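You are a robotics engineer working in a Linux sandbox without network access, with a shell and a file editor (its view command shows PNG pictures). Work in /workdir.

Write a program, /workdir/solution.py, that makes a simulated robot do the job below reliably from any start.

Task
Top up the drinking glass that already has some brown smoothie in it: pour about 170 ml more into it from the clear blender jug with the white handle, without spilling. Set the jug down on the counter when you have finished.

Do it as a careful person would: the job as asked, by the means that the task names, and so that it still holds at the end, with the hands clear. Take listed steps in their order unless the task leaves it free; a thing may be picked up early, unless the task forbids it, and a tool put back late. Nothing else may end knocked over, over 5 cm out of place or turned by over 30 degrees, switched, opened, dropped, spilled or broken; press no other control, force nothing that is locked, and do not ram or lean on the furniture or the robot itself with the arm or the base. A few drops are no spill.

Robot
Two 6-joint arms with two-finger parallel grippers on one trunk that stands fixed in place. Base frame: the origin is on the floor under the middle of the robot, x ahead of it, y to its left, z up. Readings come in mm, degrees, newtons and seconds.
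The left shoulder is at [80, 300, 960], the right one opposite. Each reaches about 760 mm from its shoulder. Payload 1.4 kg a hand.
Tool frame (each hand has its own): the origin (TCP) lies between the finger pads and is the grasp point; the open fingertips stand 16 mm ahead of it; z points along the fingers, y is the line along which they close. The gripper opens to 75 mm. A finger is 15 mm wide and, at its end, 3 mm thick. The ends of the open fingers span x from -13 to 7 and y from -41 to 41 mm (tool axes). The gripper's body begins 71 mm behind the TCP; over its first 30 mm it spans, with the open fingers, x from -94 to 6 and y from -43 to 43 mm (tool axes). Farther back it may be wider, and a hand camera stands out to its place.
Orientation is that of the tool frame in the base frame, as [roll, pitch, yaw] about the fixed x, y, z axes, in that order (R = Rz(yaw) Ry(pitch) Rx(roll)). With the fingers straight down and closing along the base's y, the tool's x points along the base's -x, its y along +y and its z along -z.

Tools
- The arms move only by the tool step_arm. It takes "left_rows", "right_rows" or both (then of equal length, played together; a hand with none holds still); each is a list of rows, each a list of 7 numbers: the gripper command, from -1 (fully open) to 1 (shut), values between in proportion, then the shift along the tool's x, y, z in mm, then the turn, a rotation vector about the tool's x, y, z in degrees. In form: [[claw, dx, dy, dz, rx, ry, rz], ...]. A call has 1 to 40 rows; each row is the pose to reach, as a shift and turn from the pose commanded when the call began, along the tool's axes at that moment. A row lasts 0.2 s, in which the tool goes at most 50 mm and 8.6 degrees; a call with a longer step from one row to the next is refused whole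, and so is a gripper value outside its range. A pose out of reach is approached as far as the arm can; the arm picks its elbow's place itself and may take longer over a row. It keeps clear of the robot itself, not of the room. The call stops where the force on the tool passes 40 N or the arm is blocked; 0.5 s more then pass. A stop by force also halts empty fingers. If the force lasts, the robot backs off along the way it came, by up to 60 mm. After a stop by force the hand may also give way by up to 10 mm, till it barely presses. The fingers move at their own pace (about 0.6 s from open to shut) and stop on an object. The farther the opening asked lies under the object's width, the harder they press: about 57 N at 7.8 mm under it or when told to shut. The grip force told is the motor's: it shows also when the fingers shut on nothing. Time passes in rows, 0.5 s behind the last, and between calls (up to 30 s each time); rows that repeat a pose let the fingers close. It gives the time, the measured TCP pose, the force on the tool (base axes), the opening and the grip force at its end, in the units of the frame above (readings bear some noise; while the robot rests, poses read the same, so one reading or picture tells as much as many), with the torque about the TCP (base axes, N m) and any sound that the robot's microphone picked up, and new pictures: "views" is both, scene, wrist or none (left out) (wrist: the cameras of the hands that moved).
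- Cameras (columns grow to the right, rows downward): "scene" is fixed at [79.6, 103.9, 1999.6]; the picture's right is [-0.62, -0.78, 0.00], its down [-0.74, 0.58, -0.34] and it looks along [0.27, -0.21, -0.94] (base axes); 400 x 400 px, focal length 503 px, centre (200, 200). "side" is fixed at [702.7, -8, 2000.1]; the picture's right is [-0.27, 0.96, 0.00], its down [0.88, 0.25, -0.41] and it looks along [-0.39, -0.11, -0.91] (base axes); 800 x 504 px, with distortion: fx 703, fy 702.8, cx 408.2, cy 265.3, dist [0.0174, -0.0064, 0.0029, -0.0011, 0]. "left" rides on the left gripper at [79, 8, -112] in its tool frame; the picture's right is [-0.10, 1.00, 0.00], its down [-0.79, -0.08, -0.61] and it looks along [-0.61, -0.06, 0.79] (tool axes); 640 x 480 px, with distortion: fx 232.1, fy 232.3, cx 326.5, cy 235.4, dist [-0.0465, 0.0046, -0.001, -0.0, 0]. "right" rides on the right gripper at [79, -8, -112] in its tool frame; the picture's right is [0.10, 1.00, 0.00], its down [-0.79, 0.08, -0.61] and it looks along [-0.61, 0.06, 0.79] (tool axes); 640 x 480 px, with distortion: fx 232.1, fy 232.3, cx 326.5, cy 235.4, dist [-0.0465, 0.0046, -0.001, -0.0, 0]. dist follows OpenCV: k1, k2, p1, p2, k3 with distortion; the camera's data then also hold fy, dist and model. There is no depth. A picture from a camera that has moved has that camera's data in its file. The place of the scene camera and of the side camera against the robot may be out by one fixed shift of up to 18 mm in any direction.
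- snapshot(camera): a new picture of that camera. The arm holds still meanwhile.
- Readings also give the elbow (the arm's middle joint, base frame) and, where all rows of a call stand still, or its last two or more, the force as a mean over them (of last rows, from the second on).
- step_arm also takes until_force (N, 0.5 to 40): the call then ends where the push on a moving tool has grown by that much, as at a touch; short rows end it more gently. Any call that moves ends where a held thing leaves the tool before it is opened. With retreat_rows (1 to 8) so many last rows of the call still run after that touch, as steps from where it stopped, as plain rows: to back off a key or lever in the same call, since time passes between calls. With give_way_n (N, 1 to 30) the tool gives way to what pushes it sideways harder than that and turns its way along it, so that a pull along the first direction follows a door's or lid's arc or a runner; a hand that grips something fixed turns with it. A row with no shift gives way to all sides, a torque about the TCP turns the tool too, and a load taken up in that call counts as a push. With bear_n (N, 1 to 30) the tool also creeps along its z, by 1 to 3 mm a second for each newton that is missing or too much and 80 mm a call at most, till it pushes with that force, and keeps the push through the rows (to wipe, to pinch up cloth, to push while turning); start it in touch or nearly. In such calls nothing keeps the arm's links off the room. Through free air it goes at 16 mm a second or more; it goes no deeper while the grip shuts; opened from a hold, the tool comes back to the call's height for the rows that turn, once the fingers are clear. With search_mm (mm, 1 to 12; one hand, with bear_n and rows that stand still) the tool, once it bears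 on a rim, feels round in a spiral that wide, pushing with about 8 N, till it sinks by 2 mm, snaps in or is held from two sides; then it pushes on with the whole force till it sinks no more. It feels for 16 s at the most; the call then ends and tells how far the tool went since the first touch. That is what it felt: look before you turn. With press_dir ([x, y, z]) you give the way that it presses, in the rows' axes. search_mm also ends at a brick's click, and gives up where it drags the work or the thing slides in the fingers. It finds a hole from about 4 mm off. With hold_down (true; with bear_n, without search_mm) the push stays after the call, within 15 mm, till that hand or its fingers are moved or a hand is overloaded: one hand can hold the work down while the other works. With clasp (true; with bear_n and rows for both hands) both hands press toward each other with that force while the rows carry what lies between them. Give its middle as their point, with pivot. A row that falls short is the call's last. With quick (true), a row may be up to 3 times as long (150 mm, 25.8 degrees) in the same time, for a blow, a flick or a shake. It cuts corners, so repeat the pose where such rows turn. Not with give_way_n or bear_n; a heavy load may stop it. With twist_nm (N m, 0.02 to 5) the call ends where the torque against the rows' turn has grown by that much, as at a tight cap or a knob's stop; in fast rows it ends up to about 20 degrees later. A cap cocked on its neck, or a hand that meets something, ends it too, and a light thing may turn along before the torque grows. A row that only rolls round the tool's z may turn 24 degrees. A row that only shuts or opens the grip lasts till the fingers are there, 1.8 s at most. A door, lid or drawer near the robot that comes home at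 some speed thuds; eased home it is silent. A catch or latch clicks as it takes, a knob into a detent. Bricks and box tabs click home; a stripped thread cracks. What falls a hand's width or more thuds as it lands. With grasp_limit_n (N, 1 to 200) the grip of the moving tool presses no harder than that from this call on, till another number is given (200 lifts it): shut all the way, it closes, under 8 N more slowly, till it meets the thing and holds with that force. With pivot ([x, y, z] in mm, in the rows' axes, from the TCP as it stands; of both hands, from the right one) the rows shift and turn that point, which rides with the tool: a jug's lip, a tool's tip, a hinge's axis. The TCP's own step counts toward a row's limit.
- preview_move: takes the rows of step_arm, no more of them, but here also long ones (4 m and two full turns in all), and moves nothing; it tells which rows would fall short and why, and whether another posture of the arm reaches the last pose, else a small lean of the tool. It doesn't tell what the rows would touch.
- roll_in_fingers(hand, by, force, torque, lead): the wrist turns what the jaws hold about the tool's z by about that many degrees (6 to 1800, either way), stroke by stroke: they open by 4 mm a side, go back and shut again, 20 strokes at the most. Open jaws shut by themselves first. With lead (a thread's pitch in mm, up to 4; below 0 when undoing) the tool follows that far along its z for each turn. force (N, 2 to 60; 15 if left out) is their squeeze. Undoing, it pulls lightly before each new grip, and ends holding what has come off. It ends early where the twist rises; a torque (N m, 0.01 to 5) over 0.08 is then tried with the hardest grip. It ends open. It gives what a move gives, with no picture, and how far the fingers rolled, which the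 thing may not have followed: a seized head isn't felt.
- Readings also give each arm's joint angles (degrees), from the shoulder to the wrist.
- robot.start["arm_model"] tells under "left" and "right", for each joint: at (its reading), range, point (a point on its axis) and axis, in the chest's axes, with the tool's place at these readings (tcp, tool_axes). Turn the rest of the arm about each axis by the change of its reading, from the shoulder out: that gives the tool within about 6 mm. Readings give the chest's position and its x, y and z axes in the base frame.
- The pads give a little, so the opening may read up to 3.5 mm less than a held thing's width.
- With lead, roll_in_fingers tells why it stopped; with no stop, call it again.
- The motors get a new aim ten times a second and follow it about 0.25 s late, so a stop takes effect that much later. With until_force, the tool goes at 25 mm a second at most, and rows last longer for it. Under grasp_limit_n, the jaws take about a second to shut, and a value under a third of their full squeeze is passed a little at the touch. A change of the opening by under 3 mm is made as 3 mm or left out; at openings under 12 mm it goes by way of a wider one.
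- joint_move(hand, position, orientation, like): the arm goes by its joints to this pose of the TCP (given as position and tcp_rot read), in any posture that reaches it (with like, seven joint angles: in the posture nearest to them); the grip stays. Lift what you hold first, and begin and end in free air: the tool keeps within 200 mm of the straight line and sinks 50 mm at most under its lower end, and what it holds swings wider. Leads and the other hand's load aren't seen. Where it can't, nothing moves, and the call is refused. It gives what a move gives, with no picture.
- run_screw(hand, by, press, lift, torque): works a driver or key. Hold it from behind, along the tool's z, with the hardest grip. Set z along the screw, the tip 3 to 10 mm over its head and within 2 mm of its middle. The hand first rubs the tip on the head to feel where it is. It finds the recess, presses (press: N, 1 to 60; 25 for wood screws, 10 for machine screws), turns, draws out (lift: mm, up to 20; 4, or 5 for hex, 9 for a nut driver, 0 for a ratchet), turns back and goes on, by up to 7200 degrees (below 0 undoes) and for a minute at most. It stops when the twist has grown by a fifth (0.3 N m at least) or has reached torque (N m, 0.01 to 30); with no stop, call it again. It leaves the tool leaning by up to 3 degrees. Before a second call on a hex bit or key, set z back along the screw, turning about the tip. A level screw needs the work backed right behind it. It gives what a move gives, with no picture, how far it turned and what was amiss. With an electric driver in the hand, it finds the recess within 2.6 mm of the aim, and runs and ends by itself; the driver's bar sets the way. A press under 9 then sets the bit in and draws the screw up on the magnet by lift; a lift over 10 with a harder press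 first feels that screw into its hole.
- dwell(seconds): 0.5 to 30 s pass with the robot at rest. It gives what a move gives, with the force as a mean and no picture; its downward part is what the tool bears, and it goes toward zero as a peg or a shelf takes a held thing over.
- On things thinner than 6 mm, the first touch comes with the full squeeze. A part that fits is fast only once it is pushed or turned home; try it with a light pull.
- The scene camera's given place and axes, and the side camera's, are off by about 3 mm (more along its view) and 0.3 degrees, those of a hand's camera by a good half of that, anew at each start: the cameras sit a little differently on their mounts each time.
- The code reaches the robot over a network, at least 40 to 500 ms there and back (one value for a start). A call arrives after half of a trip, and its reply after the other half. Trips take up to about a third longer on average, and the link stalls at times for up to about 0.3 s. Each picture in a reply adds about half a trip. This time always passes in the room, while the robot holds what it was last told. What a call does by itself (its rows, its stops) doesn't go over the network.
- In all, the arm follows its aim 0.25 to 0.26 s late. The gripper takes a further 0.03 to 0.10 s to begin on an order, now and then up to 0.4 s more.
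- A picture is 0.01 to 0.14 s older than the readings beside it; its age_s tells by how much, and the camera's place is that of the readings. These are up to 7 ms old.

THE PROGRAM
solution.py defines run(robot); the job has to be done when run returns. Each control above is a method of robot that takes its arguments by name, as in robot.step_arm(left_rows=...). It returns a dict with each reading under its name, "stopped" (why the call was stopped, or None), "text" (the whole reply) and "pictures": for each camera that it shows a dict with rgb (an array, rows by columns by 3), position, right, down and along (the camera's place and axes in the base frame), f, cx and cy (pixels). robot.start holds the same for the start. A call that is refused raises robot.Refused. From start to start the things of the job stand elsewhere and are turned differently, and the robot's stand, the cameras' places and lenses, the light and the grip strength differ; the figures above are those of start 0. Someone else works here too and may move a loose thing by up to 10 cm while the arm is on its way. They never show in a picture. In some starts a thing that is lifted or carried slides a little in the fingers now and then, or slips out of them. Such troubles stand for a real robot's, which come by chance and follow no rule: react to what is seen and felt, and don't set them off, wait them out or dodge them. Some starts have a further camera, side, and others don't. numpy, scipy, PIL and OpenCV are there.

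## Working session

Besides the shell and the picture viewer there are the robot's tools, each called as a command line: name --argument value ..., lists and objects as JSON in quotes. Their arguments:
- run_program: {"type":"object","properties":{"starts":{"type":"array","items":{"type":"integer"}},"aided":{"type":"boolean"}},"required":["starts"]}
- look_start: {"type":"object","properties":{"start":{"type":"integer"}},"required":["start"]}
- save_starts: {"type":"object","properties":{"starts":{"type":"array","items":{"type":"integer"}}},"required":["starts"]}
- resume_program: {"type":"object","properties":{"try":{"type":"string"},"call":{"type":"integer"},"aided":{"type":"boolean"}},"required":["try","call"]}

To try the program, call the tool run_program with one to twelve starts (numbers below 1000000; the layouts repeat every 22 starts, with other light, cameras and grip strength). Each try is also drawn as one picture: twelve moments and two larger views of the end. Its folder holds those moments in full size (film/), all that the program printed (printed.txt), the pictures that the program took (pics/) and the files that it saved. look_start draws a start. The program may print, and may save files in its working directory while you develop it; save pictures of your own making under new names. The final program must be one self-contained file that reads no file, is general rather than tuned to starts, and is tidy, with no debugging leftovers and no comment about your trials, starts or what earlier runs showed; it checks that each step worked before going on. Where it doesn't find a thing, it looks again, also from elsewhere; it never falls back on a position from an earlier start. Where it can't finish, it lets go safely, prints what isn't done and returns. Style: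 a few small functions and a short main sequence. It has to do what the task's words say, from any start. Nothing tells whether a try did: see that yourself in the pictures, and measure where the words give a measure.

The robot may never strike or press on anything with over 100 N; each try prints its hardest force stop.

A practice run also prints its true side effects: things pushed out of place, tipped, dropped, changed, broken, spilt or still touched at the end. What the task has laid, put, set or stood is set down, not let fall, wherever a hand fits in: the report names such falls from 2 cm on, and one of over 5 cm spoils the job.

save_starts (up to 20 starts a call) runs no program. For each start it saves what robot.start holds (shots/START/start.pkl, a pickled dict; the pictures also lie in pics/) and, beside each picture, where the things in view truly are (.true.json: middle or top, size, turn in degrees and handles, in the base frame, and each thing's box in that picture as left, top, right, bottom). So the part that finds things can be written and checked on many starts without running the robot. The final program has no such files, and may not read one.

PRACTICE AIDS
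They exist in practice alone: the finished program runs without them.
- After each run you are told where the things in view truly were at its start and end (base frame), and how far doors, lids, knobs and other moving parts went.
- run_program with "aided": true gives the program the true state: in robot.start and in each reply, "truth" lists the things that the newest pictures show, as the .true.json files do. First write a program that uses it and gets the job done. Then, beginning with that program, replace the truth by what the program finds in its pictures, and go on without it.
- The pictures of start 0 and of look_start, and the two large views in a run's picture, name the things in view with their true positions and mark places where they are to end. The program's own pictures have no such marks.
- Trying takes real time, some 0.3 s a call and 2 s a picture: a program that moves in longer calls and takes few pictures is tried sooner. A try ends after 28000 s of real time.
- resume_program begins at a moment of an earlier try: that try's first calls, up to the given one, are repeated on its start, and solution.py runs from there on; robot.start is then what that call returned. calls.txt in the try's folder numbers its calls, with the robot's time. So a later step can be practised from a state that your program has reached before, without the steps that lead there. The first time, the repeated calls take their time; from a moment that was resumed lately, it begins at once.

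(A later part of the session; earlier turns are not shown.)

```bash
cd /workdir && sed -n 420,900p solution.py
```

```text
def placed(pose, body):
    return np.c_[pose[0] + body[:, :3] @ pose[1].T, body[:, 3]]


def balls(arm, q):
    """The arm as balls: x, y, z, radius."""
    _, elbow, wrist, _ = forward(arm.side, q)[2]
    return np.vstack([placed(arm.pose(q), HAND_BALLS), np.c_[np.linspace(elbow, wrist, 5), [50, 42, 42, 42, 50]]])


def glass_post(glass):
    """The glass as an upright post: x, y, radius, top."""
    return [(*glass[:2], GLASS_RADIUS + 2, COUNTER + GLASS_HEIGHT)]


def all_posts(things):
    """The jug's body, its handle and the glass as posts."""
    place, spout, top = things.jug[:2], heading(things.jug[2])[:2], COUNTER + JUG_HEIGHT
    return [(*(place + 5 * spout), 71, top), (*(place - 95 * spout), 35, top)] + glass_post(things.glass)


def post_room(body, posts):
    x, y, z, r = body.T
    return min(((np.hypot(np.maximum(np.hypot(x - px, y - py) - size, 0), np.maximum(z - top, 0)) - r).min()
                for px, py, size, top in posts), default=np.inf)


def ball_room(body, other):
    return (norm(body[:, None, :3] - other[:, :3]) - body[:, 3:] - other[:, 3]).min()


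def clearance(arm, q, posts, other):
    """The room between the arm and each of: low things on the counter, upright things, other balls, the robot."""
    body, upper = balls(arm, q), np.c_[np.linspace(*forward(arm.side, q)[2][:2], 6), np.full(6, 45)]
    x, _, z, r = body.T
    low = (np.hypot(np.maximum(320 - x, 0), np.maximum(z - COUNTER - 45, 0)) - r).min()
    own = min(ball_room(body[:len(HAND_BALLS)], upper), ball_room(body, MAST_BALLS))
    return np.array([low, post_room(body, posts), ball_room(body, other) - 10, own])


def route(arm, target, posts, other):
    """Corners of a free way through joint space; only near its ends may it be as tight as they are."""
    start = arm.goal
    ends = [(end, clearance(arm, end, posts, other) - 3) for end in (start, target)]

    def need(q):
        return np.min([np.minimum(25, room + max(0, abs(q - end).max() - 40) / 2) for end, room in ends], 0)

    def free(a, b):
        steps = np.linspace(a, b, int(abs(b - a).max() / 3) + 2)[1:]
        return all((clearance(arm, q, posts, other) > need(q)).all() for q in steps)

    if free(start, target):
        return [target]
    for attempt in range(600):
        shares = (0.5,) if attempt < 150 else (0.15, 0.85)
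        away = np.array([0, -20, -15, 0, 0, 0]) + RANDOM.normal(0, [10, 15, 15, 15, 15, 5]) * min(2, 0.5 + attempt / 60)
        corners = [np.clip(start + (target - start) * s + away, LOW + 5, HIGH - 5) for s in shares] + [target]
        if all(free(a, b) for a, b in zip([start] + corners, corners)):
            return corners
    raise Retry(f"no free way for the {arm.name} arm")


def travel(arm, target, posts, load=()):
    """Move an empty hand round the things, the other arm and what that holds."""
    if abs(target - arm.goal).max() > 0.1:
        arm.trim = np.zeros(6)
        for corner in route(arm, target, posts, np.vstack([balls(arm.other, arm.other.q), *load])):
            for q in np.linspace(arm.goal, corner, int(abs(corner - arm.goal).max() / 35) + 2)[1:]:
                arm.go(q)


def rest_pose(arm, view=0):
    """Drawn back from the counter, looking over it in one of several ways."""
    x, y, z, yaw, pitch = ((250, 285, 1150, -10, 36), (270, 240, 1200, -5, 39), (255, 350, 1130, -20, 34))[view % 3]
    return inverse(arm.side, np.array([x, y * arm.side, z]), aim(yaw * arm.side, pitch))


# Finding the jug and the glass --------------------------------------------------------------------

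HANDLE_CURVE = CubicSpline(np.arange(12), np.insert(HANDLE_KNOTS, 1, 0, axis=1))
HANDLE, HANDLE_WAY = HANDLE_CURVE(np.arange(0.5, 10.6, 0.5)), unit(HANDLE_CURVE(np.arange(0.5, 10.6, 0.5), 1))


def radius(shape, z):
    return shape[1] + shape[2] * (z - shape[0])


def volume(shape, level):
    """Millilitres in an upright vessel."""
    a, b = shape[1] - INSET, radius(shape, level) - INSET
    return np.pi * (level - shape[0]) * (a * a + a * b + b * b) / 3000


def wall(shape, angles, z):
    r = radius(shape, z)
    return np.stack(np.broadcast_arrays(r * np.cos(angles), r * np.sin(angles), z), -1)


def arc(shape, angles, height):
    """Points along a vessel's wall at height(angle), and their way there."""
    here, ahead = (wall(shape, a, height(a)) for a in (angles, angles + 0.01))
    return np.c_[here, unit(ahead - here)]


def sides(shape, angles, z):
    """Points on a vessel's wall, and the way up the wall."""
    here = wall(shape, angles, z)
    return np.c_[here, wall(shape, angles, z + 1) - here]


def column_outline(eye, up, level, shape=JUG_SHAPE):
    """Outline of the smoothie in a vessel's own axes: sides, floor, and the surface's near and far edge."""
    def surface(angles):
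        lean = up[0] * np.cos(angles) + up[1] * np.sin(angles)
        return np.maximum((level - lean * radius(shape, 0)) / (up[2] + shape[2] * lean), shape[0])

    facing, fan = np.arctan2(eye[1], eye[0]), np.linspace(-0.8, 0.8, 9)
    half = np.arccos(min(radius(shape, level) / np.hypot(*eye[:2]), 0.7))
    angles = facing + np.repeat([half, -half], 6)
    z = shape[0] + (surface(angles) - shape[0]) * np.tile(np.linspace(0.08, 0.92, 6), 2)
    return np.vstack([sides(shape, angles, z),
                      arc(shape, facing + fan * half, lambda _: shape[0]),
                      arc(shape, facing + fan * half, surface),
                      arc(shape, facing + np.pi + fan * (np.pi - half), surface)])


def handle_outline(eye, *_):
    """Both edges of the handle. Like every outline: rows of a point and the line's way there."""
    out = unit(np.cross(HANDLE_WAY, HANDLE - eye))
    out = out * np.hypot(7 * norm(out[:, ::2]), 10 * out[:, 1])[:, None]
    return np.vstack([np.c_[HANDLE + out, HANDLE_WAY], np.c_[HANDLE - out, HANDLE_WAY]])


def jug_outline(eye, up, level):
    """The jug's handle and its smoothie."""
    return np.vstack([handle_outline(eye), column_outline(eye, up, level)])


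def whole_jug_outline(eye, up, level):
    """The same with the clear wall's sides, rim and foot."""
    facing, half = np.arctan2(eye[1], eye[0]), np.arccos(min(60 / np.hypot(*eye[:2]), 0.7))
    return np.vstack([jug_outline(eye, up, level),
                      sides(JUG_WALL, facing + np.repeat([half, -half], 8), np.tile(np.linspace(10, 225, 8), 2)),
                      arc(JUG_WALL, np.linspace(0.6, 2 * np.pi - 0.6, 12), lambda _: JUG_HEIGHT),
                      arc(JUG_WALL, facing + np.linspace(-0.8, 0.8, 5) * half, lambda _: 0)])


def glass_outline(eye, up, level):
    """The glass's smoothie and its rim."""
    angles = np.arange(14) * np.pi / 7 + np.arctan2(eye[1], eye[0])
    rim = arc((0, GLASS_RADIUS, 0), angles, lambda _: GLASS_HEIGHT)
    return np.vstack([column_outline(eye, up, level, GLASS_SHAPE), rim])


def colours(pic):
    """Brightness and redness, on a log scale."""
    if "colours" not in pic:
        image = blur(np.log(pic["rgb"] + np.float32(8)), 0.7)
        pic["colours"] = np.dstack([image.mean(2), 1.5 * (image[..., 0] - image[..., 2])])
    return pic["colours"]


def draw(pic, outline, pose, level):
    """Pixels of an outline, and its way there."""
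    p, R = pose
    lines = outline((pic["position"] - p) @ R, R[2], level)
    uv = project(pic, p + lines[:, :3] @ R.T)
    return uv, project(pic, p + (lines[:, :3] + lines[:, 3:]) @ R.T) - uv


def edges(pic, uv, way, reach):
    """Edge strength across an outline, at steps of half a pixel out to reach pixels; and the way across."""
    across, steps = unit(way)[:, ::-1] * [1, -1], np.arange(-2 * reach - 2, 2 * reach + 3) / 2
    along = np.linspace(-4.5, 4.5, 7)[:, None, None] * way[:, None, None]
    spots = uv[:, None, None] + along + steps[:, None] * across[:, None, None]
    band = sample(colours(pic), spots).mean(1)
    strength = np.tanh(norm(band[:, 4:] - band[:, :-4]) / 0.15)
    seen = in_view(pic, spots[:, 3, 2:-2])
    usual = (strength * seen).sum(1, keepdims=True) / (seen.sum(1, keepdims=True) + 1e-6)
    return (strength - usual) * seen, across


def fit(pics, outline, pose, level, spread, pivot=np.zeros(3), reach=40):
    """Lay an outline on the pictures' edges. Spread: likely change of place, turn about pivot, and level."""
    def state(x):
        p, R = about(pivot, turn(x[3:6], 1))
        return compose(pose, (p + x[:3], R)), level + x[6]

    random, x, spread = np.random.default_rng(0), np.zeros(7), np.array(spread) + 1e-4
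    for scale in (1, 0.4, 0.15):
        tables, slopes = [], []
        for pic in pics:
            uv, way = draw(pic, outline, *state(x))
            table, across = edges(pic, uv, way, reach)
            moved = np.array([draw(pic, outline, *state(x + d))[0] for d in 0.1 * np.eye(7)])
            tables.append(table)
            slopes.append(20 * ((moved - uv) * across).sum(2))
        table, slope = np.vstack(tables), np.hstack(slopes)
        step, cover = np.zeros(7), np.diag(spread * scale) ** 2
        for soft in (6 * scale, 4 * scale, 3 * scale, 2 * scale, 1 * scale, 0.1):
            tries = random.multivariate_normal(step, cover, 800)
            spots = np.dstack(np.broadcast_arrays(tries @ slope + 2 * reach, np.arange(len(table))))
            scores = sample(cv2.GaussianBlur(table, (25, 1), soft), spots).sum(1)
            best = tries[np.argsort((((x + tries) / spread) ** 2).sum(1) / 4 - scores)[:30]]
            step, cover = best.mean(0), 1.5 * np.cov(best.T) + 0.03 * cover
        x = x + step
    return (*state(x), scores.max() / max(20, table.any(1).sum()))


def brownness(pic):
    """How much darker and redder than the counter each pixel is, from 0 to 1."""
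    near = MAP[100:330:5, 150:650:5]
    uv = project(pic, near)
    good = in_view(pic, uv) & (norm(near - pic["position"]) < 3.2 * (pic["position"][2] - COUNTER))
    light, red = np.moveaxis(colours(pic) - np.median(sample(blur(colours(pic), 2), uv)[good], 0), -1, 0)
    return np.clip(red / 0.3, 0, 1) * np.clip((-light - 0.1) / 0.4, 0, 1)


def column_map(pics, shape, level):
    """For places on the counter, how well a brown column there fits all the pictures."""
    places, total, count = MAP[50:350:4, 100:700:4], 0, 0.3
    r, middle = radius(shape, level), places + EZ * (shape[0] + level) / 2
    for pic in pics:
        brown = blur(brownness(pic), 1)
        view = unit(middle - pic["position"])
        right = unit(np.cross(view, EZ))
        up = np.cross(right, view)
        up = up * ((level - shape[0]) / 2 * up[..., 2:] + r * abs(view[..., 2:]))

        def mean(spots):
            return np.mean([sample(brown, project(pic, middle + a * r * right + b * up)) for a, b in spots], 0)

        inside = mean([(a, b) for a in (-0.75, -0.3, 0.3, 0.75) for b in (-0.5, 0, 0.5)])
        outside = mean([(1.35, 0), (-1.35, 0), (1.3, -0.6), (-1.3, -0.6), (0.5, -1.5), (-0.5, -1.5)])
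        seen = in_view(pic, project(pic, middle))
        total, count = total + seen * np.log(0.15 + inside * (1 - outside) ** 2), count + seen
    return places, np.exp((total + 0.3 * np.log(0.15)) / count) * (count > 2)


def find_columns(pics, outline, shape, levels, taken=()):
    """Places where a brown column of about one of these heights may stand, the best first: pose, level, score."""
    fits = []
    for level in levels:
        places, scores = column_map(pics, shape, level)
        for place in taken:
            scores[norm(places - place) < 100] = 0
        for _ in range(7):
            place = places[np.unravel_index(scores.argmax(), scores.shape)]
            scores[norm(places - place) < 40] = 0
            pose, height, score = fit(pics, outline, (place, np.eye(3)), level, [15, 15, 0, 0, 0, 0, 14])
            fits.append((pose, height, score - max(0, abs(height - np.mean(levels)) - 35) / 50))
    fits.sort(key=lambda found: -found[2])
    return [a for i, a in enumerate(fits) if all(norm(a[0][0] - b[0][0]) > 50 for b in fits[:i])]


def find_glass(pics, jug, last=np.inf):
    """Pose, level and score of the glass; it may be partly hidden where it was last seen, so it counts more there."""
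    return best_fit((pose, level, score + 0.08 * (norm(pose[0] - last) < 15))
                    for pose, level, score in find_columns(pics, glass_outline, GLASS_SHAPE, (45, 80), [jug[0]]))


def jug_guesses(pics, place):
    """The few poses of a jug at this place in which its handle meets most edges."""
    poses = [(place, turn(EZ, yaw)) for yaw in range(0, 360, 3)]
    scores = sum(np.array([edges(pic, *draw(pic, handle_outline, pose, 0), 8)[0][:, 14:19].max(1).mean()
                           for pose in poses]) for pic in pics)
    peaks = scores * (scores == maximum_filter1d(scores, 9, mode="wrap"))
    return [poses[i] for i in np.argsort(-peaks)[:4]]


def best_fit(fits):
    return max(fits, key=lambda found: found[2])


def find_things(pics, known):
    """The jug and the glass, or None where the pictures do not show both well. The last is the scene camera's."""
    jug, level, good = best_fit(fit(pics, whole_jug_outline, pose, level, [5, 5, 0, 0, 0, 4, 4])
                                for column, level, _ in find_columns(pics, column_outline, JUG_SHAPE, (72, 92))[:3]
                                for pose in jug_guesses(pics, column[0]))
    glass, depth, fair = find_glass(pics, jug, known.glass if known else np.inf)
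    if good < 0.24 or fair < 0.3:
        return None
    return Things(stance(jug), level, glass[0], depth, counter_edge(pics[-1]))


# Choosing hand, grip and way to pour --------------------------------------------------------------

def grip_pose(side, pitch, skew):
    """The tool in the jug's axes, from one side, with one finger through the handle's loop."""
    R = turn(EY, GRIP_LEAN) @ aim(-(90 - skew) * side, pitch)
    return GRIP_POINT + 8 * R[:, 2], R


def drawn_back(pose, by):
    return pose[0] - by * pose[1][:, 2], pose[1]


def mass_centre(jug, grip):
    """The middle of the load in the tool's axes; it runs toward the lip as the jug tilts."""
    return (np.array([0.2, 0, 0.3]) * tilt_of(jug) + 95 * EZ - grip[0]) @ grip[1]


def pour_pose(glass, yaw, tilt):
    """The jug with its lip over the glass, or beside it while it is still nearly upright."""
    R, (c, s, _) = turn(EZ, yaw) @ turn(EY, tilt), heading(tilt)
    lip = glass + EZ * max(GLASS_HEIGHT + 32 + max(0, 64 - tilt), LIFT + JUG_HEIGHT * c - 17 * s)
    return lip - heading(yaw) * (7 + 1.3 * max(0, 52 - tilt)) - R @ LIP, R


def margin(arm, grip, jugs, glass):
    """Room left to the joint limits (degrees) and to the glass (mm) while the arm holds the jug in these poses."""
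    least = 40
    for jug in jugs:
        q = arm.joints(*compose(jug, grip))
        if min(least, slack(q)) <= 0:
            return 0
        strained = q - 10.5 * sag(arm.side, q, mass_centre(jug, grip))
        least = min(least, slack(q), slack(strained), post_room(balls(arm, q), glass_post(glass)) - 5)
    return least


def reach_margin(arm, grip, jug, glass):
    """The same for taking the standing jug, or letting go of it."""
    least = 40
    for back in (0, APPROACH / 2, APPROACH):
        q = arm.joints(*drawn_back(compose(upright(*jug), grip), back))
        if min(least, slack(q) - 3) <= 0:
            return 0
        least = min(least, slack(q) - 3, post_room(balls(arm, q), glass_post(glass)) - 3)
    return least


def penalty(room):
    return 3 / room if room > 1 else np.inf


def lookouts(arm, glass):
    """Places round the glass that this hand's camera can take: cost, joint angles, eye, way of looking, balls."""
    for around, distance, askew in product(range(80, 300, 10), (250, 300, 360, 430), (0, 12, -12, 24, -24)):
        eye, yaw = glass + distance * heading(around) + 130 * EZ, around + 180 + askew
        R = aim(yaw, np.degrees(np.arctan2(130, distance - 35)) - 2 + abs(askew) / 12)
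        q = arm.joints(eye - R @ [79, 8 * arm.side, -112], R)
        if slack(q) > 3 and ball_room(balls(arm, q), MAST_BALLS) > 30:
            yield distance / 600 + abs(askew) / 200 + 1 / slack(q), q, eye, heading(yaw), balls(arm, q)


def best_lookout(arm, grip, yaw, glass, places):
    """Cost and joint angles of the place that best shows the glass and the tilted jug, clear of the pouring arm."""
    jugs = [pour_pose(glass, yaw, tilt) for tilt in (0, 30, 60, 80)]
    bodies = [np.vstack([balls(arm, arm.joints(*compose(jug, grip))), placed(jug, JUG_BALLS)]) for jug in jugs]
    best = (np.inf, None)
    for cost, q, eye, ahead, body in places:
        cost += (unit(glass - eye) @ heading(yaw)) ** 2
        ray = np.c_[np.linspace(eye, glass + 60 * EZ, 10), np.linspace(5, 35, 10)][:-2]
        if cost < best[0] and unit(jugs[2][0] - eye) @ ahead > 0.75 and ball_room(ray, np.vstack(bodies[2:])) > 0:
            best = min(best, (cost + penalty(ball_room(body, np.vstack(bodies)) - 20), q), key=lambda b: b[0])
    return best


def pour_steps(arm, grip, glass, places, failed):
    """Ways that the spout may point while this hand pours, the jug being on the robot's side of the glass."""
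    steps = []
    for yaw in range(-60, 101, 10):
        cost = penalty(margin(arm, grip, [pour_pose(glass, yaw, tilt) for tilt in (80, 55, 30, 0)], glass) - 4)
        if cost < np.inf:
            view, lookout = best_lookout(arm, grip, yaw, glass, places)
            cost += max(0, abs(yaw) - 80) / 100 + 0.3 * sum(step.arm is arm and step.yaw == yaw for step in failed)
            steps.append(Step(cost + view, arm, grip, yaw, lookout))
    return sorted(steps, key=lambda step: step.cost)


def way_round(glass, a, b, count):
    """Poses from pose a (left out) to pose b, on a curve that passes the glass on the robot's side."""
    ends = [(np.hypot(*(p - glass)[:2]), bearing(p - glass) % 360, p[2] - glass[2]) for p, _ in (a, b)]
    curve = np.linspace(*ends, count + 1)[1:]
    return [(glass + r * heading(angle) + z * EZ, R) for (r, angle, z), (_, R) in zip(curve, between(a, b, count))]


def carry_cost(step, jug, glass, edge):
    """Cost of carrying the jug to where the pour begins. Should it slip, there ought to be counter under it."""
    swing = abs(bearing(jug - glass) % 360 - (step.yaw + 180))
    way = [upright(*jug, LIFT + 10)] + way_round(glass, upright(*jug, LIFT), pour_pose(glass, step.yaw, 0), 8)
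    if swing > 135 or min(post_room(placed(pose, JUG_BALLS), glass_post(glass)) for pose in way) < 18:
        return np.inf
    overhang = [max(0, edge + 50 - (p - 60 * R[:, 0])[0]) for p, R in way]
    risk = (np.mean(overhang) + overhang[-1]) / 40
    return penalty(margin(step.arm, step.grip, way, glass)) + (swing / 110) ** 2 + risk


def best_plan(holds, things, place):
    """The first step of the cheapest plan in which the jug may be slid to this place and turned there."""
    jugs = [np.r_[place, things.jug[2] + yaw] for yaw in range(0, 360, 6)] + [things.jug]
    best, slides, glass = [Step(np.inf)] * len(jugs), [], things.glass
    for hold, pours in holds:
        *ring, now = [reach_margin(hold.arm, hold.grip, jug, glass) for jug in jugs]
        safe = np.r_[np.minimum(ring, (np.minimum(np.roll(ring, 1), np.roll(ring, -1)) + ring) / 2), now]
        for i in np.flatnonzero(safe > 1):
            cost = hold.cost + penalty(safe[i])
            for step in pours:
                if cost + step.cost < best[i].cost:
                    step = step._replace(cost=cost + step.cost + carry_cost(step, jugs[i], glass, things.edge))
                    best[i] = min(best[i], step, key=lambda s: s.cost)
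            for way in (1, -1):
                for k in takewhile(lambda k: ring[k] > 0, (i + way * np.arange(30)) % len(ring)):
                    slides.append((i, k, hold._replace(cost=cost + penalty(ring[k]), yaw=jugs[k][2], place=place)))
    for i, k, step in slides * 3:
        if step.cost + best[k].cost < best[i].cost:
            best[i] = step._replace(cost=step.cost + best[k].cost)
    return best[-1]


def shifts(things):
    """Ways to slide the jug that leave it well on the counter, with room for its handle to pass the glass."""
    apart = things.jug[:2] - things.glass[:2]
    ahead, side = np.clip(things.edge + 75 - things.jug[0], -60, 60), np.copysign(1, apart[1])
    if norm(apart) < 160:
        return list(product({0, ahead}, [210 * side - apart[1]]))
    return [by for by in product({0, ahead}, (0, -50 * side)) if not any(by) or norm(apart + by) > 200]


def next_step(arms, things, failed):
    """A hand and a grip to pour with, or to slide the jug with for a better grip; what has failed costs more."""
    holds, glass = [], things.glass
    for arm in arms:
        places = list(lookouts(arm.other, glass))
        for side, ((pitch, skew), extra) in product((1, -1), GRIPS.items()):
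            grip = grip_pose(side, pitch, skew)
            pours = pour_steps(arm, grip, glass, places, failed) if skew == 0 and pitch < 15 else []
            extra += 0.2 * sum(step.arm is arm and np.allclose(step.grip[1], grip[1]) for step in failed)
            holds.append((Step(1 + extra, arm, grip), pours))
    plans = [(best_plan(holds, things, things.jug[:2] + by), norm(by) / 200) for by in shifts(things)]
    step, _ = min(plans, key=lambda plan: plan[0].cost + plan[1])
    if step.arm is None:
        raise Retry("no hand can take the jug's handle and pour from here")
    return step


def idle_pose(step, things):
    """A rest pose of the other hand that is out of the working hand's way."""
    arm, jug = step.arm, upright(*things.jug)
    end = upright(*step.place, step.yaw) if step.lookout is None else pour_pose(things.glass, step.yaw, 0)
    hands = [compose(pose, step.grip) for pose in [jug] + between(jug, end, 4)]
    hands += [drawn_back(hands[i], APPROACH) for i in (0, -1 if step.lookout is None else 0)]
    body = np.vstack([balls(arm, arm.joints(*hand)) for hand in hands])
    rests = [arm.other.goal, rest_pose(arm.other), rest_pose(arm.other, 2)]
    return max(rests, key=lambda q: min(25, ball_room(body, balls(arm.other, q))))


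def inspect_pose(step, things):
    """On the way to the handle, looking down at the jug and the counter."""
    arm, posts = step.arm, all_posts(things)
    handle, R = compose(upright(*things.jug), step.grip)
    near = handle - 110 * heading(bearing(R[:, 2])) + 30 * EZ
    for p in np.linspace(near, arm.pose(rest_pose(arm))[0], 15):
        q = arm.joints(p, aim(bearing(handle - p), 38))
        if slack(q) > 5 and post_room(balls(arm, q), posts) > 25:
            return q
    return rest_pose(arm)


# Looking round and reaching -----------------------------------------------------------------------

def views(arms):
    """Pictures of those hand cameras whose place could be found, and of the scene camera."""
    pics = [arm.look() for arm in arms]
    return [pic for pic in pics if pic["placed"]] + [snap(arms[0].robot, "scene")]


def survey(arms, known, first_view=0):
    """Draw both hands back and find the things; look from elsewhere till they show."""
    for view in range(first_view, first_view + 6):
        for arm in arms:
            with suppress(Retry):
                travel(arm, rest_pose(arm, view), all_posts(known) if known else [])
        things = find_things(views(arms), known)
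        if things:
            return things
    raise GiveUp("the jug and the glass are not both seen standing on the counter")
```

```bash
cd /workdir && sed -n 900,1335p solution.py
```

```text
def require_glass(pics, things, jug):
    """Where the glass does not show in its place but elsewhere, note that place and break off."""
    if fit(pics, glass_outline, (things.glass, np.eye(3)), things.depth, [4, 4, 0, 0, 0, 0, 2])[2] < 0.22:
        glass, _, score = find_glass(pics, jug)
        if score > 0.33 and norm(glass[0] - things.glass) > 15:
            things.glass[:] = glass[0]
            raise Retry("the glass has been moved")


def inspect(step, things):
    """Go near the handle and see that nothing has been moved meanwhile."""
    travel(step.arm.other, idle_pose(step, things), all_posts(things))
    travel(step.arm, inspect_pose(step, things), all_posts(things))
    pics, known = views((step.arm, step.arm.other)), upright(*things.jug)
    jug, _, score = best_fit(fit(pics, whole_jug_outline, pose, things.level, [6, 6, 0, 0, 0, 4, 2])
                             for pose in [known] + jug_guesses(pics, known[0]))
    if score < 0.22 or norm(jug[0] - known[0]) > 15 or norm(rotvec(jug[1] @ known[1].T)) > 10:
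        raise Retry("the jug is no longer where it was")
    require_glass(pics, things, jug)
    things.jug[:] = stance(jug)


def close_in(step, things):
    """Bring the open fingers round the handle, sighting it on the way."""
    arm, jug = step.arm, upright(*things.jug)
    for back in (APPROACH, 48):
        arm.line(*drawn_back(compose(jug, step.grip), back))
        arm.settle()
        pics, spread = [arm.look(False)], [9, 9, 8, 2.5, 2.5, 3, 1]
        jug, _, score = best_fit(fit(pics, jug_outline, raised(jug, by), things.level, spread, GRIP_POINT, 60)
                                 for by in (0, 15, -15))
        if score < 0.3:
            raise Retry("the handle is not before the hand")
    arm.line(*compose(jug, step.grip), step=20)
    arm.settle()


def reach_handle(step, things):
    """Stand off before the handle and close in on it; where that fails, back out the same way."""
    before = drawn_back(compose(upright(*things.jug), step.grip), APPROACH)
    step.arm.grip(AJAR)
    travel(step.arm, step.arm.joints(*before), all_posts(things))
    try:
        close_in(step, things)
    except Retry:
        step.arm.line(*before)
        raise


# Holding and carrying the jug ---------------------------------------------------------------------

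# Specks of equal volume that fill the jug.
INSIDE = RANDOM.uniform([-62, -62, JUG_SHAPE[0]], [62, 62, JUG_HEIGHT], (40000, 3))
SPECK = np.ptp(INSIDE, axis=0).prod() / len(INSIDE) / 1000
INSIDE = INSIDE[norm(INSIDE[:, :2]) < radius(JUG_SHAPE, INSIDE[:, 2]) - INSET]


def surface_height(millilitres, up):
    """How far this much smoothie reaches along the vertical, given in the jug's axes."""
    return np.sort(INSIDE @ up)[int(millilitres / SPECK)]


def brim_tilt(millilitres):
    """The tilt at which this much smoothie comes up to the spout."""
    for tilt in np.arange(30, 88, 0.5):
        up = turn(EY, tilt)[2]
        if surface_height(max(millilitres, 0), up) > (LIP - 10 * EX) @ up:
            break
    return tilt


def lip_of(jug):
    return jug[0] + jug[1] @ LIP


def foot_of(jug):
    """The lowest point of the jug's foot."""
    return jug[0] - jug[1] @ heading(bearing(jug[1][2])) * radius(JUG_WALL, 0)


def foot_at(jug, height):
    """The jug with the lowest point of its foot this high over the counter."""
    return raised(jug, COUNTER + height - foot_of(jug)[2])


def rocked(jug, share):
    """A leaning jug, rocked back onto its foot by this share of its tilt."""
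    axis = unit(np.cross(jug[1][:, 2], EZ))
    return foot_at(compose(about(foot_of(jug), turn(axis, share * tilt_of(jug))), jug), 0)


def swung(jug, spin):
    """The jug turned about the point where it is held."""
    return compose(jug, about(GRIP_POINT, turn(spin, 1)))


def sight_jug(pics, last, planned, millilitres, usual, edge):
    """Pose and score of the held jug; sought ever farther from where it was till it scores about as usual."""
    slipped = (swung(planned, spin) for spin in product((-20, 0, 20), (0, 12, 24, 36), (-44, -22, 0, 22, 44)))
    sunk = (jug for jug in slipped if abs(foot_of(jug)[2] - COUNTER) < 16 or foot_of(jug)[0] < edge - 20)
    best = (None, 0.13)
    for guesses, swing, doubt, enough in (([last], 2.5, 0, 0.92), ([planned, swung(planned, 14 * EY)], 7, 0.02, 0.8),
                                          (sunk, 8, 0.07, 0)):
        for guess in guesses:
            level, spread = surface_height(millilitres, guess[1][2]), [4, 4, 6, swing, swing, swing, 3]
            jug, _, score = fit(pics, whole_jug_outline, guess, level, spread, GRIP_POINT)
            best = max(best, (jug, score - doubt), key=lambda seen: seen[1])
        if best[1] > enough * max(usual, 0.2):
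            break
    return best


class Load:
    """The jug in a hand that has just shut on it; grip is the tool in the jug's axes, as last seen."""

    def __init__(self, step, things):
        self.arm, self.grip, self.planned, self.edge = step.arm, step.grip, step.grip, things.edge
        self.home = self.target = upright(*things.jug)
        self.glass, self.widest = things.glass, min(21, self.arm.gap + 1.5)
        self.content, self.trouble, self.pics, self.score = volume(JUG_SHAPE, things.level), None, [], 0.25

    def pose(self):
        return compose(self.arm.pose(), undo(self.grip))

    def swing(self):
        return norm(rotvec(self.grip[1] @ self.planned[1].T))

    def sunk(self):
        """Whether the jug has slipped in the fingers till its foot is down at the counter."""
        return self.swing() > 21 and foot_of(self.pose())[2] < COUNTER + 8

    def fallen(self):
        """Whether the jug has left the fingers, or has sunk where it can be stood up inside the counter's edge."""
        return self.arm.empty() or self.sunk() and rocked(self.pose(), 1)[0][0] > self.edge + 15

    def feel(self):
        """Note a grip that is slack or prised open; though the fingers close again, it may be on a worse place."""
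        if self.arm.empty() or self.arm.force < 25 or self.arm.gap > self.widest:
            self.trouble = Retry("the handle does not sit firmly in the fingers")

    def joints(self, jug, weight):
        """Joint angles for this pose; at their limits or the glass, the jug's turn gives way first, its place last."""
        def misfit(q):
            hand = self.arm.pose(q)
            p, R = compose(hand, undo(self.grip))
            room = post_room(placed(hand, HAND_BALLS), glass_post(self.glass))
            return np.r_[p - jug[0], rotvec(R @ jug[1].T) * [3, 3, 0.5], 2 * max(0, 10 - room)]

        give = weight * sag(self.arm.side, self.arm.joints(*compose(jug, self.grip)), self.arm.centre)
        low, high = LOW + 2 + np.maximum(give, 0), HIGH - 2 + np.minimum(give, 0)
        return least_squares(misfit, np.clip(self.arm.goal, low + 0.1, high - 0.1), bounds=(low, high)).x

    def steer(self, jug, share):
        """Bring the jug to this pose, bearing this share of its weight."""
        self.target, self.arm.centre = jug, mass_centre(jug, self.grip)
        weight = share * (5 + 0.0105 * self.content)
        try:
            self.arm.go(self.joints(jug, weight), weight)
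        except Retry as trouble:
            self.trouble = trouble
        self.feel()

    def hoist(self, jug):
        """Lift a jug that has sunk at the counter's edge, and bring it over this pose with its foot well clear."""
        start = self.pose()
        for pose in [start] + between(start, jug, 3):
            self.steer(foot_at(pose, 45), 1)

    def move(self, jug, share=1.0, gain=0.5):
        """Steer a jug that has not fallen; gain trims away the error that is left."""
        if not self.fallen():
            if self.sunk() and tilt_of(self.pose()) > 12:
                self.hoist(jug)
            self.steer(jug, share)
            self.arm.trim = self.arm.trim + gain * np.clip(self.arm.goal - self.arm.q, -1.5, 1.5)

    def sight(self, pic):
        """The jug's pose by the other hand's picture, the scene camera's and this hand's; None if unseen."""
        body, planned = balls(self.arm, self.arm.q), compose(self.arm.pose(), undo(self.planned))
        self.pics = [hide(pic, body), hide(snap(self.arm.robot, "scene"), body)]
        pics = self.pics + [self.arm.look(False)]
        jug, self.score = sight_jug(pics, self.pose(), planned, self.content, self.score, self.edge)
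        if not jug:
            self.trouble = Retry("the jug is not to be seen in the fingers")
        return jug

    def check(self, pic=None):
        """See how the jug sits in the fingers."""
        self.arm.rest()
        jug = self.sight(pic or self.arm.other.look(False))
        if jug:
            self.grip = compose(undo(jug), self.arm.pose())
        return jug

    def require_firm(self):
        self.feel()
        if self.trouble:
            raise self.trouble
        if self.swing() > 21 or norm(self.grip[0] - self.planned[0]) > 35:
            raise Retry("the jug has slid in the fingers")


def slide_jug(load, place, yaw):
    """Draw the jug to this place and turn it there, with its foot on the counter."""
    start = load.pose()
    spot = np.r_[start[0][:2] + place - load.home[0][:2], start[0][2]]
    corners = [start, (spot, start[1]), (spot, turn(EZ, yaw)), (spot, turn(EZ, yaw))]
    for a, b in zip(corners, corners[1:]):
        for pose in between(a, b, strides(a, b, 30)):
            load.move(pose, 0.3, 0.3)
            load.require_firm()
    load.arm.trim = np.zeros(6)
    load.move(load.pose(), 0, 0)


def pick_up(load):
    """Take the jug's weight over bit by bit, and see that it has come up with the hand."""
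    start = load.pose()
    for share, lift in ((0.3, 0), (0.6, 2), (0.88, 4), (1, LIFT)):
        load.move(raised(start, lift), share, 0)
        load.require_firm()
    for _ in range(2):
        load.check()
        load.require_firm()
        load.move(raised(load.home, LIFT))


def carry(load, jug):
    """Carry the jug low round the glass to this pose, stopping for a look at it after each stride."""
    for pose in way_round(load.glass, load.target, jug, strides(load.target, jug)):
        if load.fallen():
            return
        load.move(pose)
        load.check()
        yield


def put_down(load):
    """Take the jug to its home, lower it onto the counter and hand its weight over."""
    load.check()
    for _ in carry(load, raised(load.home, LIFT)):
        pass
    for lift in (10, 4):
        load.move(raised(load.home, lift), 1, 0)
    trim = load.arm.trim
    for share in (0.8, 0.55, 0.3, 0):
        load.arm.trim = share * trim
        load.move(load.home, share, 0)


def stand_up(load):
    """See that the jug stands; where it leans on the fingers, go with its handle as it rocks back onto its foot.

    It may swivel in the fingers or sit fast, so the wrist by turns follows its last degrees and keeps still.
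    """
    for wrist_turn in (15, 0, 15):
        jug, hand, load.arm.trim = load.check() or load.pose(), load.arm.pose()[1], np.zeros(6)
        if load.arm.empty() or tilt_of(jug) < 6 and load.arm.weight < 2:
            return
        for share in np.linspace(0, 1, int(tilt_of(jug) / 7) + 2)[1:]:
            pose = rocked(jug, share)
            if tilt_of(pose) >= wrist_turn:
                load.grip = (load.grip[0], pose[1].T @ hand)
            load.steer(pose, 0.15)


def let_go(arm):
    """Free the handle and draw the fingers straight back from where they are."""
    if not arm.empty():
        arm.grip(AJAR)
    arm.goal, arm.weight, arm.trim = arm.q, 0.0, np.zeros(6)
    arm.line(*drawn_back(arm.pose(), APPROACH))


# Pouring ------------------------------------------------------------------------------------------

class Watch:
    """The free hand's camera at its lookout. Keeps the glass's place and level as this camera has them."""

    def __init__(self, load, lookout, things):
        self.arm, self.glass, self.depth = load.arm.other, things.glass, things.depth
        travel(self.arm, lookout, glass_post(self.glass), [placed(load.pose(), JUG_BALLS)])
        self.arm.settle()
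        self.arm.rest()
        self.look(True)

    def look(self, anew):
        """Millilitres in the glass. Anew, the camera's place and the glass's are found afresh."""
        if anew:
            self.view = self.arm.look()
        else:
            self.view = dict(self.view, rgb=snap(self.arm.robot, self.arm.name)["rgb"])
            del self.view["colours"]
        spread = [6, 6, 3, 0, 0, 0, 2] if anew else [1, 1, 1, 0, 0, 0, 6]
        glass, self.depth, score = fit([self.view], glass_outline, (self.glass, np.eye(3)), self.depth, spread)
        if score < 0.2:
            raise Retry("the glass is not to be seen where it was")
        self.glass = glass[0] if anew else self.glass
        return volume(GLASS_SHAPE, self.depth)


def take_aim(load, watch, yaw):
    """Tilt the jug till the smoothie is nearly at the spout, with the lip over the glass."""
    last = brim_tilt(load.content) - 6
    for i, tilt in enumerate([*np.linspace(0, last, 7), *[last] * 6]):
        load.move(pour_pose(watch.glass, yaw, tilt))
        watch.look(True)
        if tilt > 40:
            load.arm.look()
        jug = load.check(watch.view)
        load.require_firm()
        if i > 6 and norm(lip_of(jug) - lip_of(pour_pose(watch.glass, yaw, tilt))) < 9:
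            return
    raise Retry("the lip is not seen to come to rest over the glass")


def hold_lip(load, watch):
    """Keep the lip over the glass should the jug slide a little in the fingers."""
    guess, jug = load.pose(), load.sight(watch.view)
    if not jug or norm(lip_of(jug) - lip_of(load.target)) > 25:
        raise Retry("the jug has shifted over the glass")
    load.grip = (load.grip[0] - 0.3 * (lip_of(jug) - lip_of(guess)) @ guess[1], load.grip[1])
    load.require_firm()


def pour(load, watch, yaw, goal):
    """Tilt on, keeping a gentle stream, till the glass is about to hold the goal; then stop the stream."""
    tilt, amount, rate = tilt_of(load.target), watch.look(False), 0
    total, limit = load.content + amount, brim_tilt(load.content + amount - goal) + 6
    while amount + 0.8 * rate < goal:
        if goal - amount > 20 + 3 * rate:
            hold_lip(load, watch)
        tilt += np.clip(0.07 * (np.clip((goal - amount) / 5, 7, 18) - rate), -3, 1.2)
        if tilt > limit:
            raise Retry("the level in the glass does not rise as it should")
        then, had = load.arm.time, amount
        load.move(pour_pose(watch.glass, yaw, tilt), gain=0.3)
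        amount = watch.look(False)
        rate, load.content = (amount - had) / (load.arm.time - then), total - amount
    for _ in range(2):
        load.move(pour_pose(watch.glass, yaw, tilt - 5))


def fill_glass(load, step, things, wanted):
    """Pour so many millilitres under the other hand's eye, and right the jug again."""
    glass, idle = things.glass, step.arm.other.goal
    try:
        watch = Watch(load, step.lookout, things)
        glass, goal = watch.glass, watch.look(False) + wanted
        take_aim(load, watch, step.yaw)
        for _ in range(3):
            if watch.look(False) > goal - 6:
                return
            pour(load, watch, step.yaw, goal)
    finally:
        tilt = tilt_of(load.target)
        for tilt in np.linspace(tilt, 0, int(tilt / 11) + 2)[1:]:
            load.check()
            load.move(pour_pose(glass, step.yaw, tilt))
        travel(step.arm.other, idle, glass_post(glass), [placed(load.pose(), JUG_BALLS)])


# Main sequence ------------------------------------------------------------------------------------

def wake(robot):
    """Both arms, with hands that stand low drawn up clear of the counter."""
    reference = speckles(robot.start["pictures"]["scene"])
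    arms = left, right = Arm(robot, "left", reference), Arm(robot, "right", reference)
    left.other, right.other = right, left
    for arm in arms:
        if arm.q[2] > 105:
            with suppress(Retry):
                arm.line(arm.pose()[0] + [-30, 0, 130], arm.pose()[1])
    return arms


def serve(load, step, things, wanted):
    """Lift the jug, pour from it, and set it down again whatever happens."""
    try:
        pick_up(load)
        for _ in carry(load, pour_pose(things.glass, step.yaw, 0)):
            load.require_firm()
            require_glass(load.pics, things, load.pose())
        fill_glass(load, step, things, wanted)
    finally:
        put_down(load)
        stand_up(load)


def use_jug(step, things, wanted):
    """Take the handle, pour or slide the jug round for a better grip, and let go."""
    reach_handle(step, things)
    step.arm.grip(SHUT)
    load = Load(step, things)
    try:
        load.require_firm()
        if step.lookout is None:
            slide_jug(load, step.place, step.yaw)
        else:
            serve(load, step, things, wanted)
    finally:
        things.jug[:] = stance(load.target)
        let_go(step.arm)


def take_step(arms, things, wanted, failed):
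    """Plan and do one step, noting it if it fails; tells whether it was a pour that went through."""
    step = Step(0)
    try:
        step = next_step(arms, things, failed)
        inspect(step, things)
        use_jug(step, things, wanted)
    except Retry as trouble:
        print("Looking again:", trouble)
        failed.append(step)
        return False
    return step.lookout is not None


def run(robot):
    arms, added, failed = wake(robot), 0, []
    try:
        things = survey(arms, None)
        before = volume(GLASS_SHAPE, things.depth)
        for _ in range(14):
            poured = take_step(arms, things, AMOUNT - added, failed)
            things = survey(arms, things, len(failed))
            added = volume(GLASS_SHAPE, things.depth) - before
            if added > AMOUNT - (30 if poured else 15):
                print(f"Done: about {added:.0f} ml poured into the glass, and the jug stands on the counter.")
                return
        raise GiveUp("the steps keep failing")
    except GiveUp as trouble:
        print(f"Not done: {trouble}. About {added:.0f} of the {AMOUNT:.0f} ml were last seen added to the glass.")
```

View /workdir/v/ends.png

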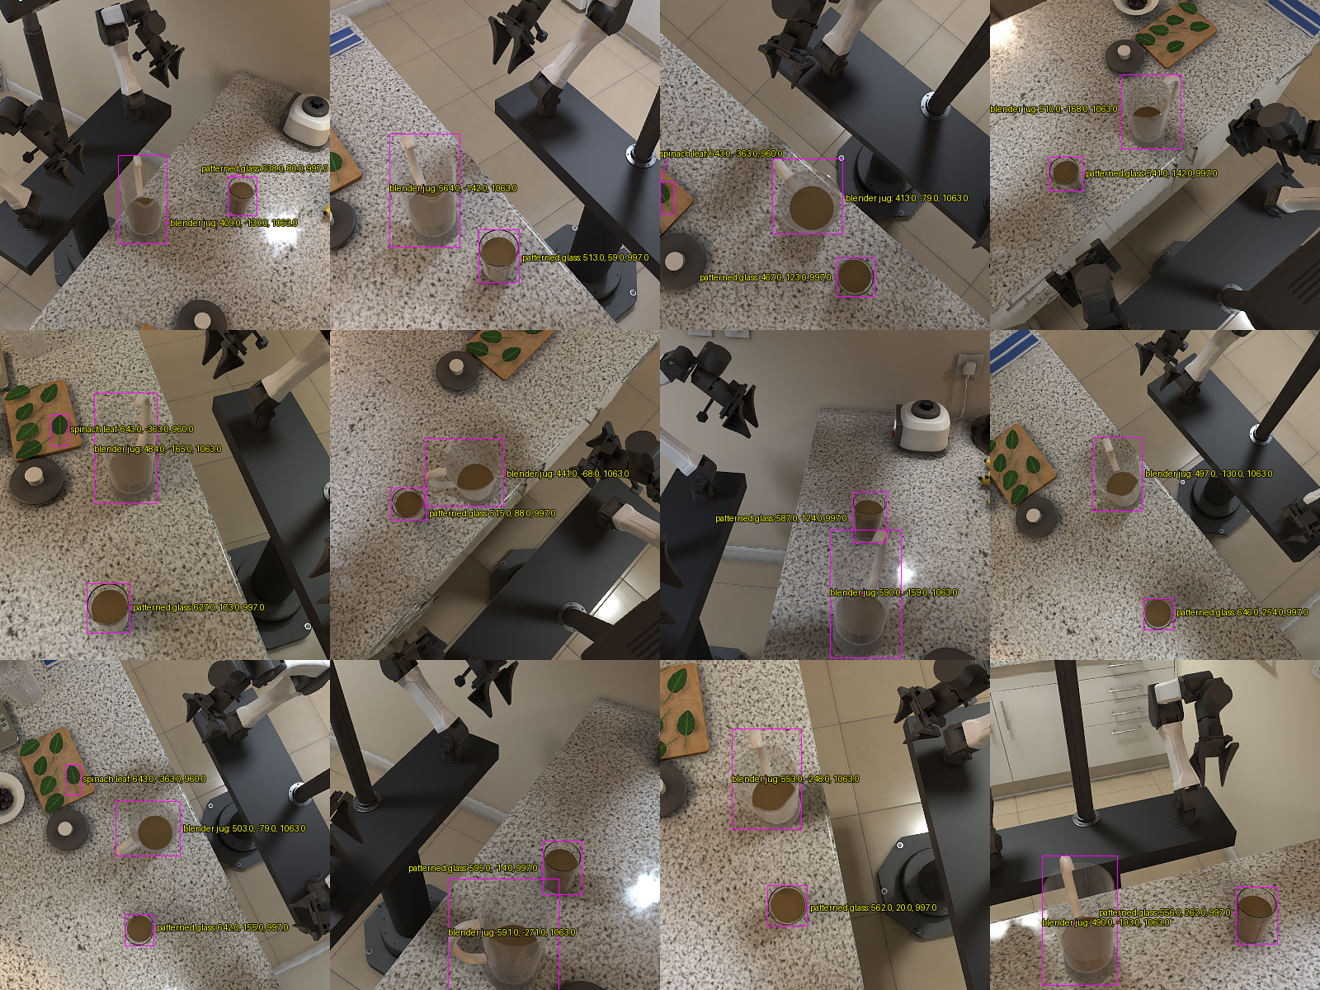

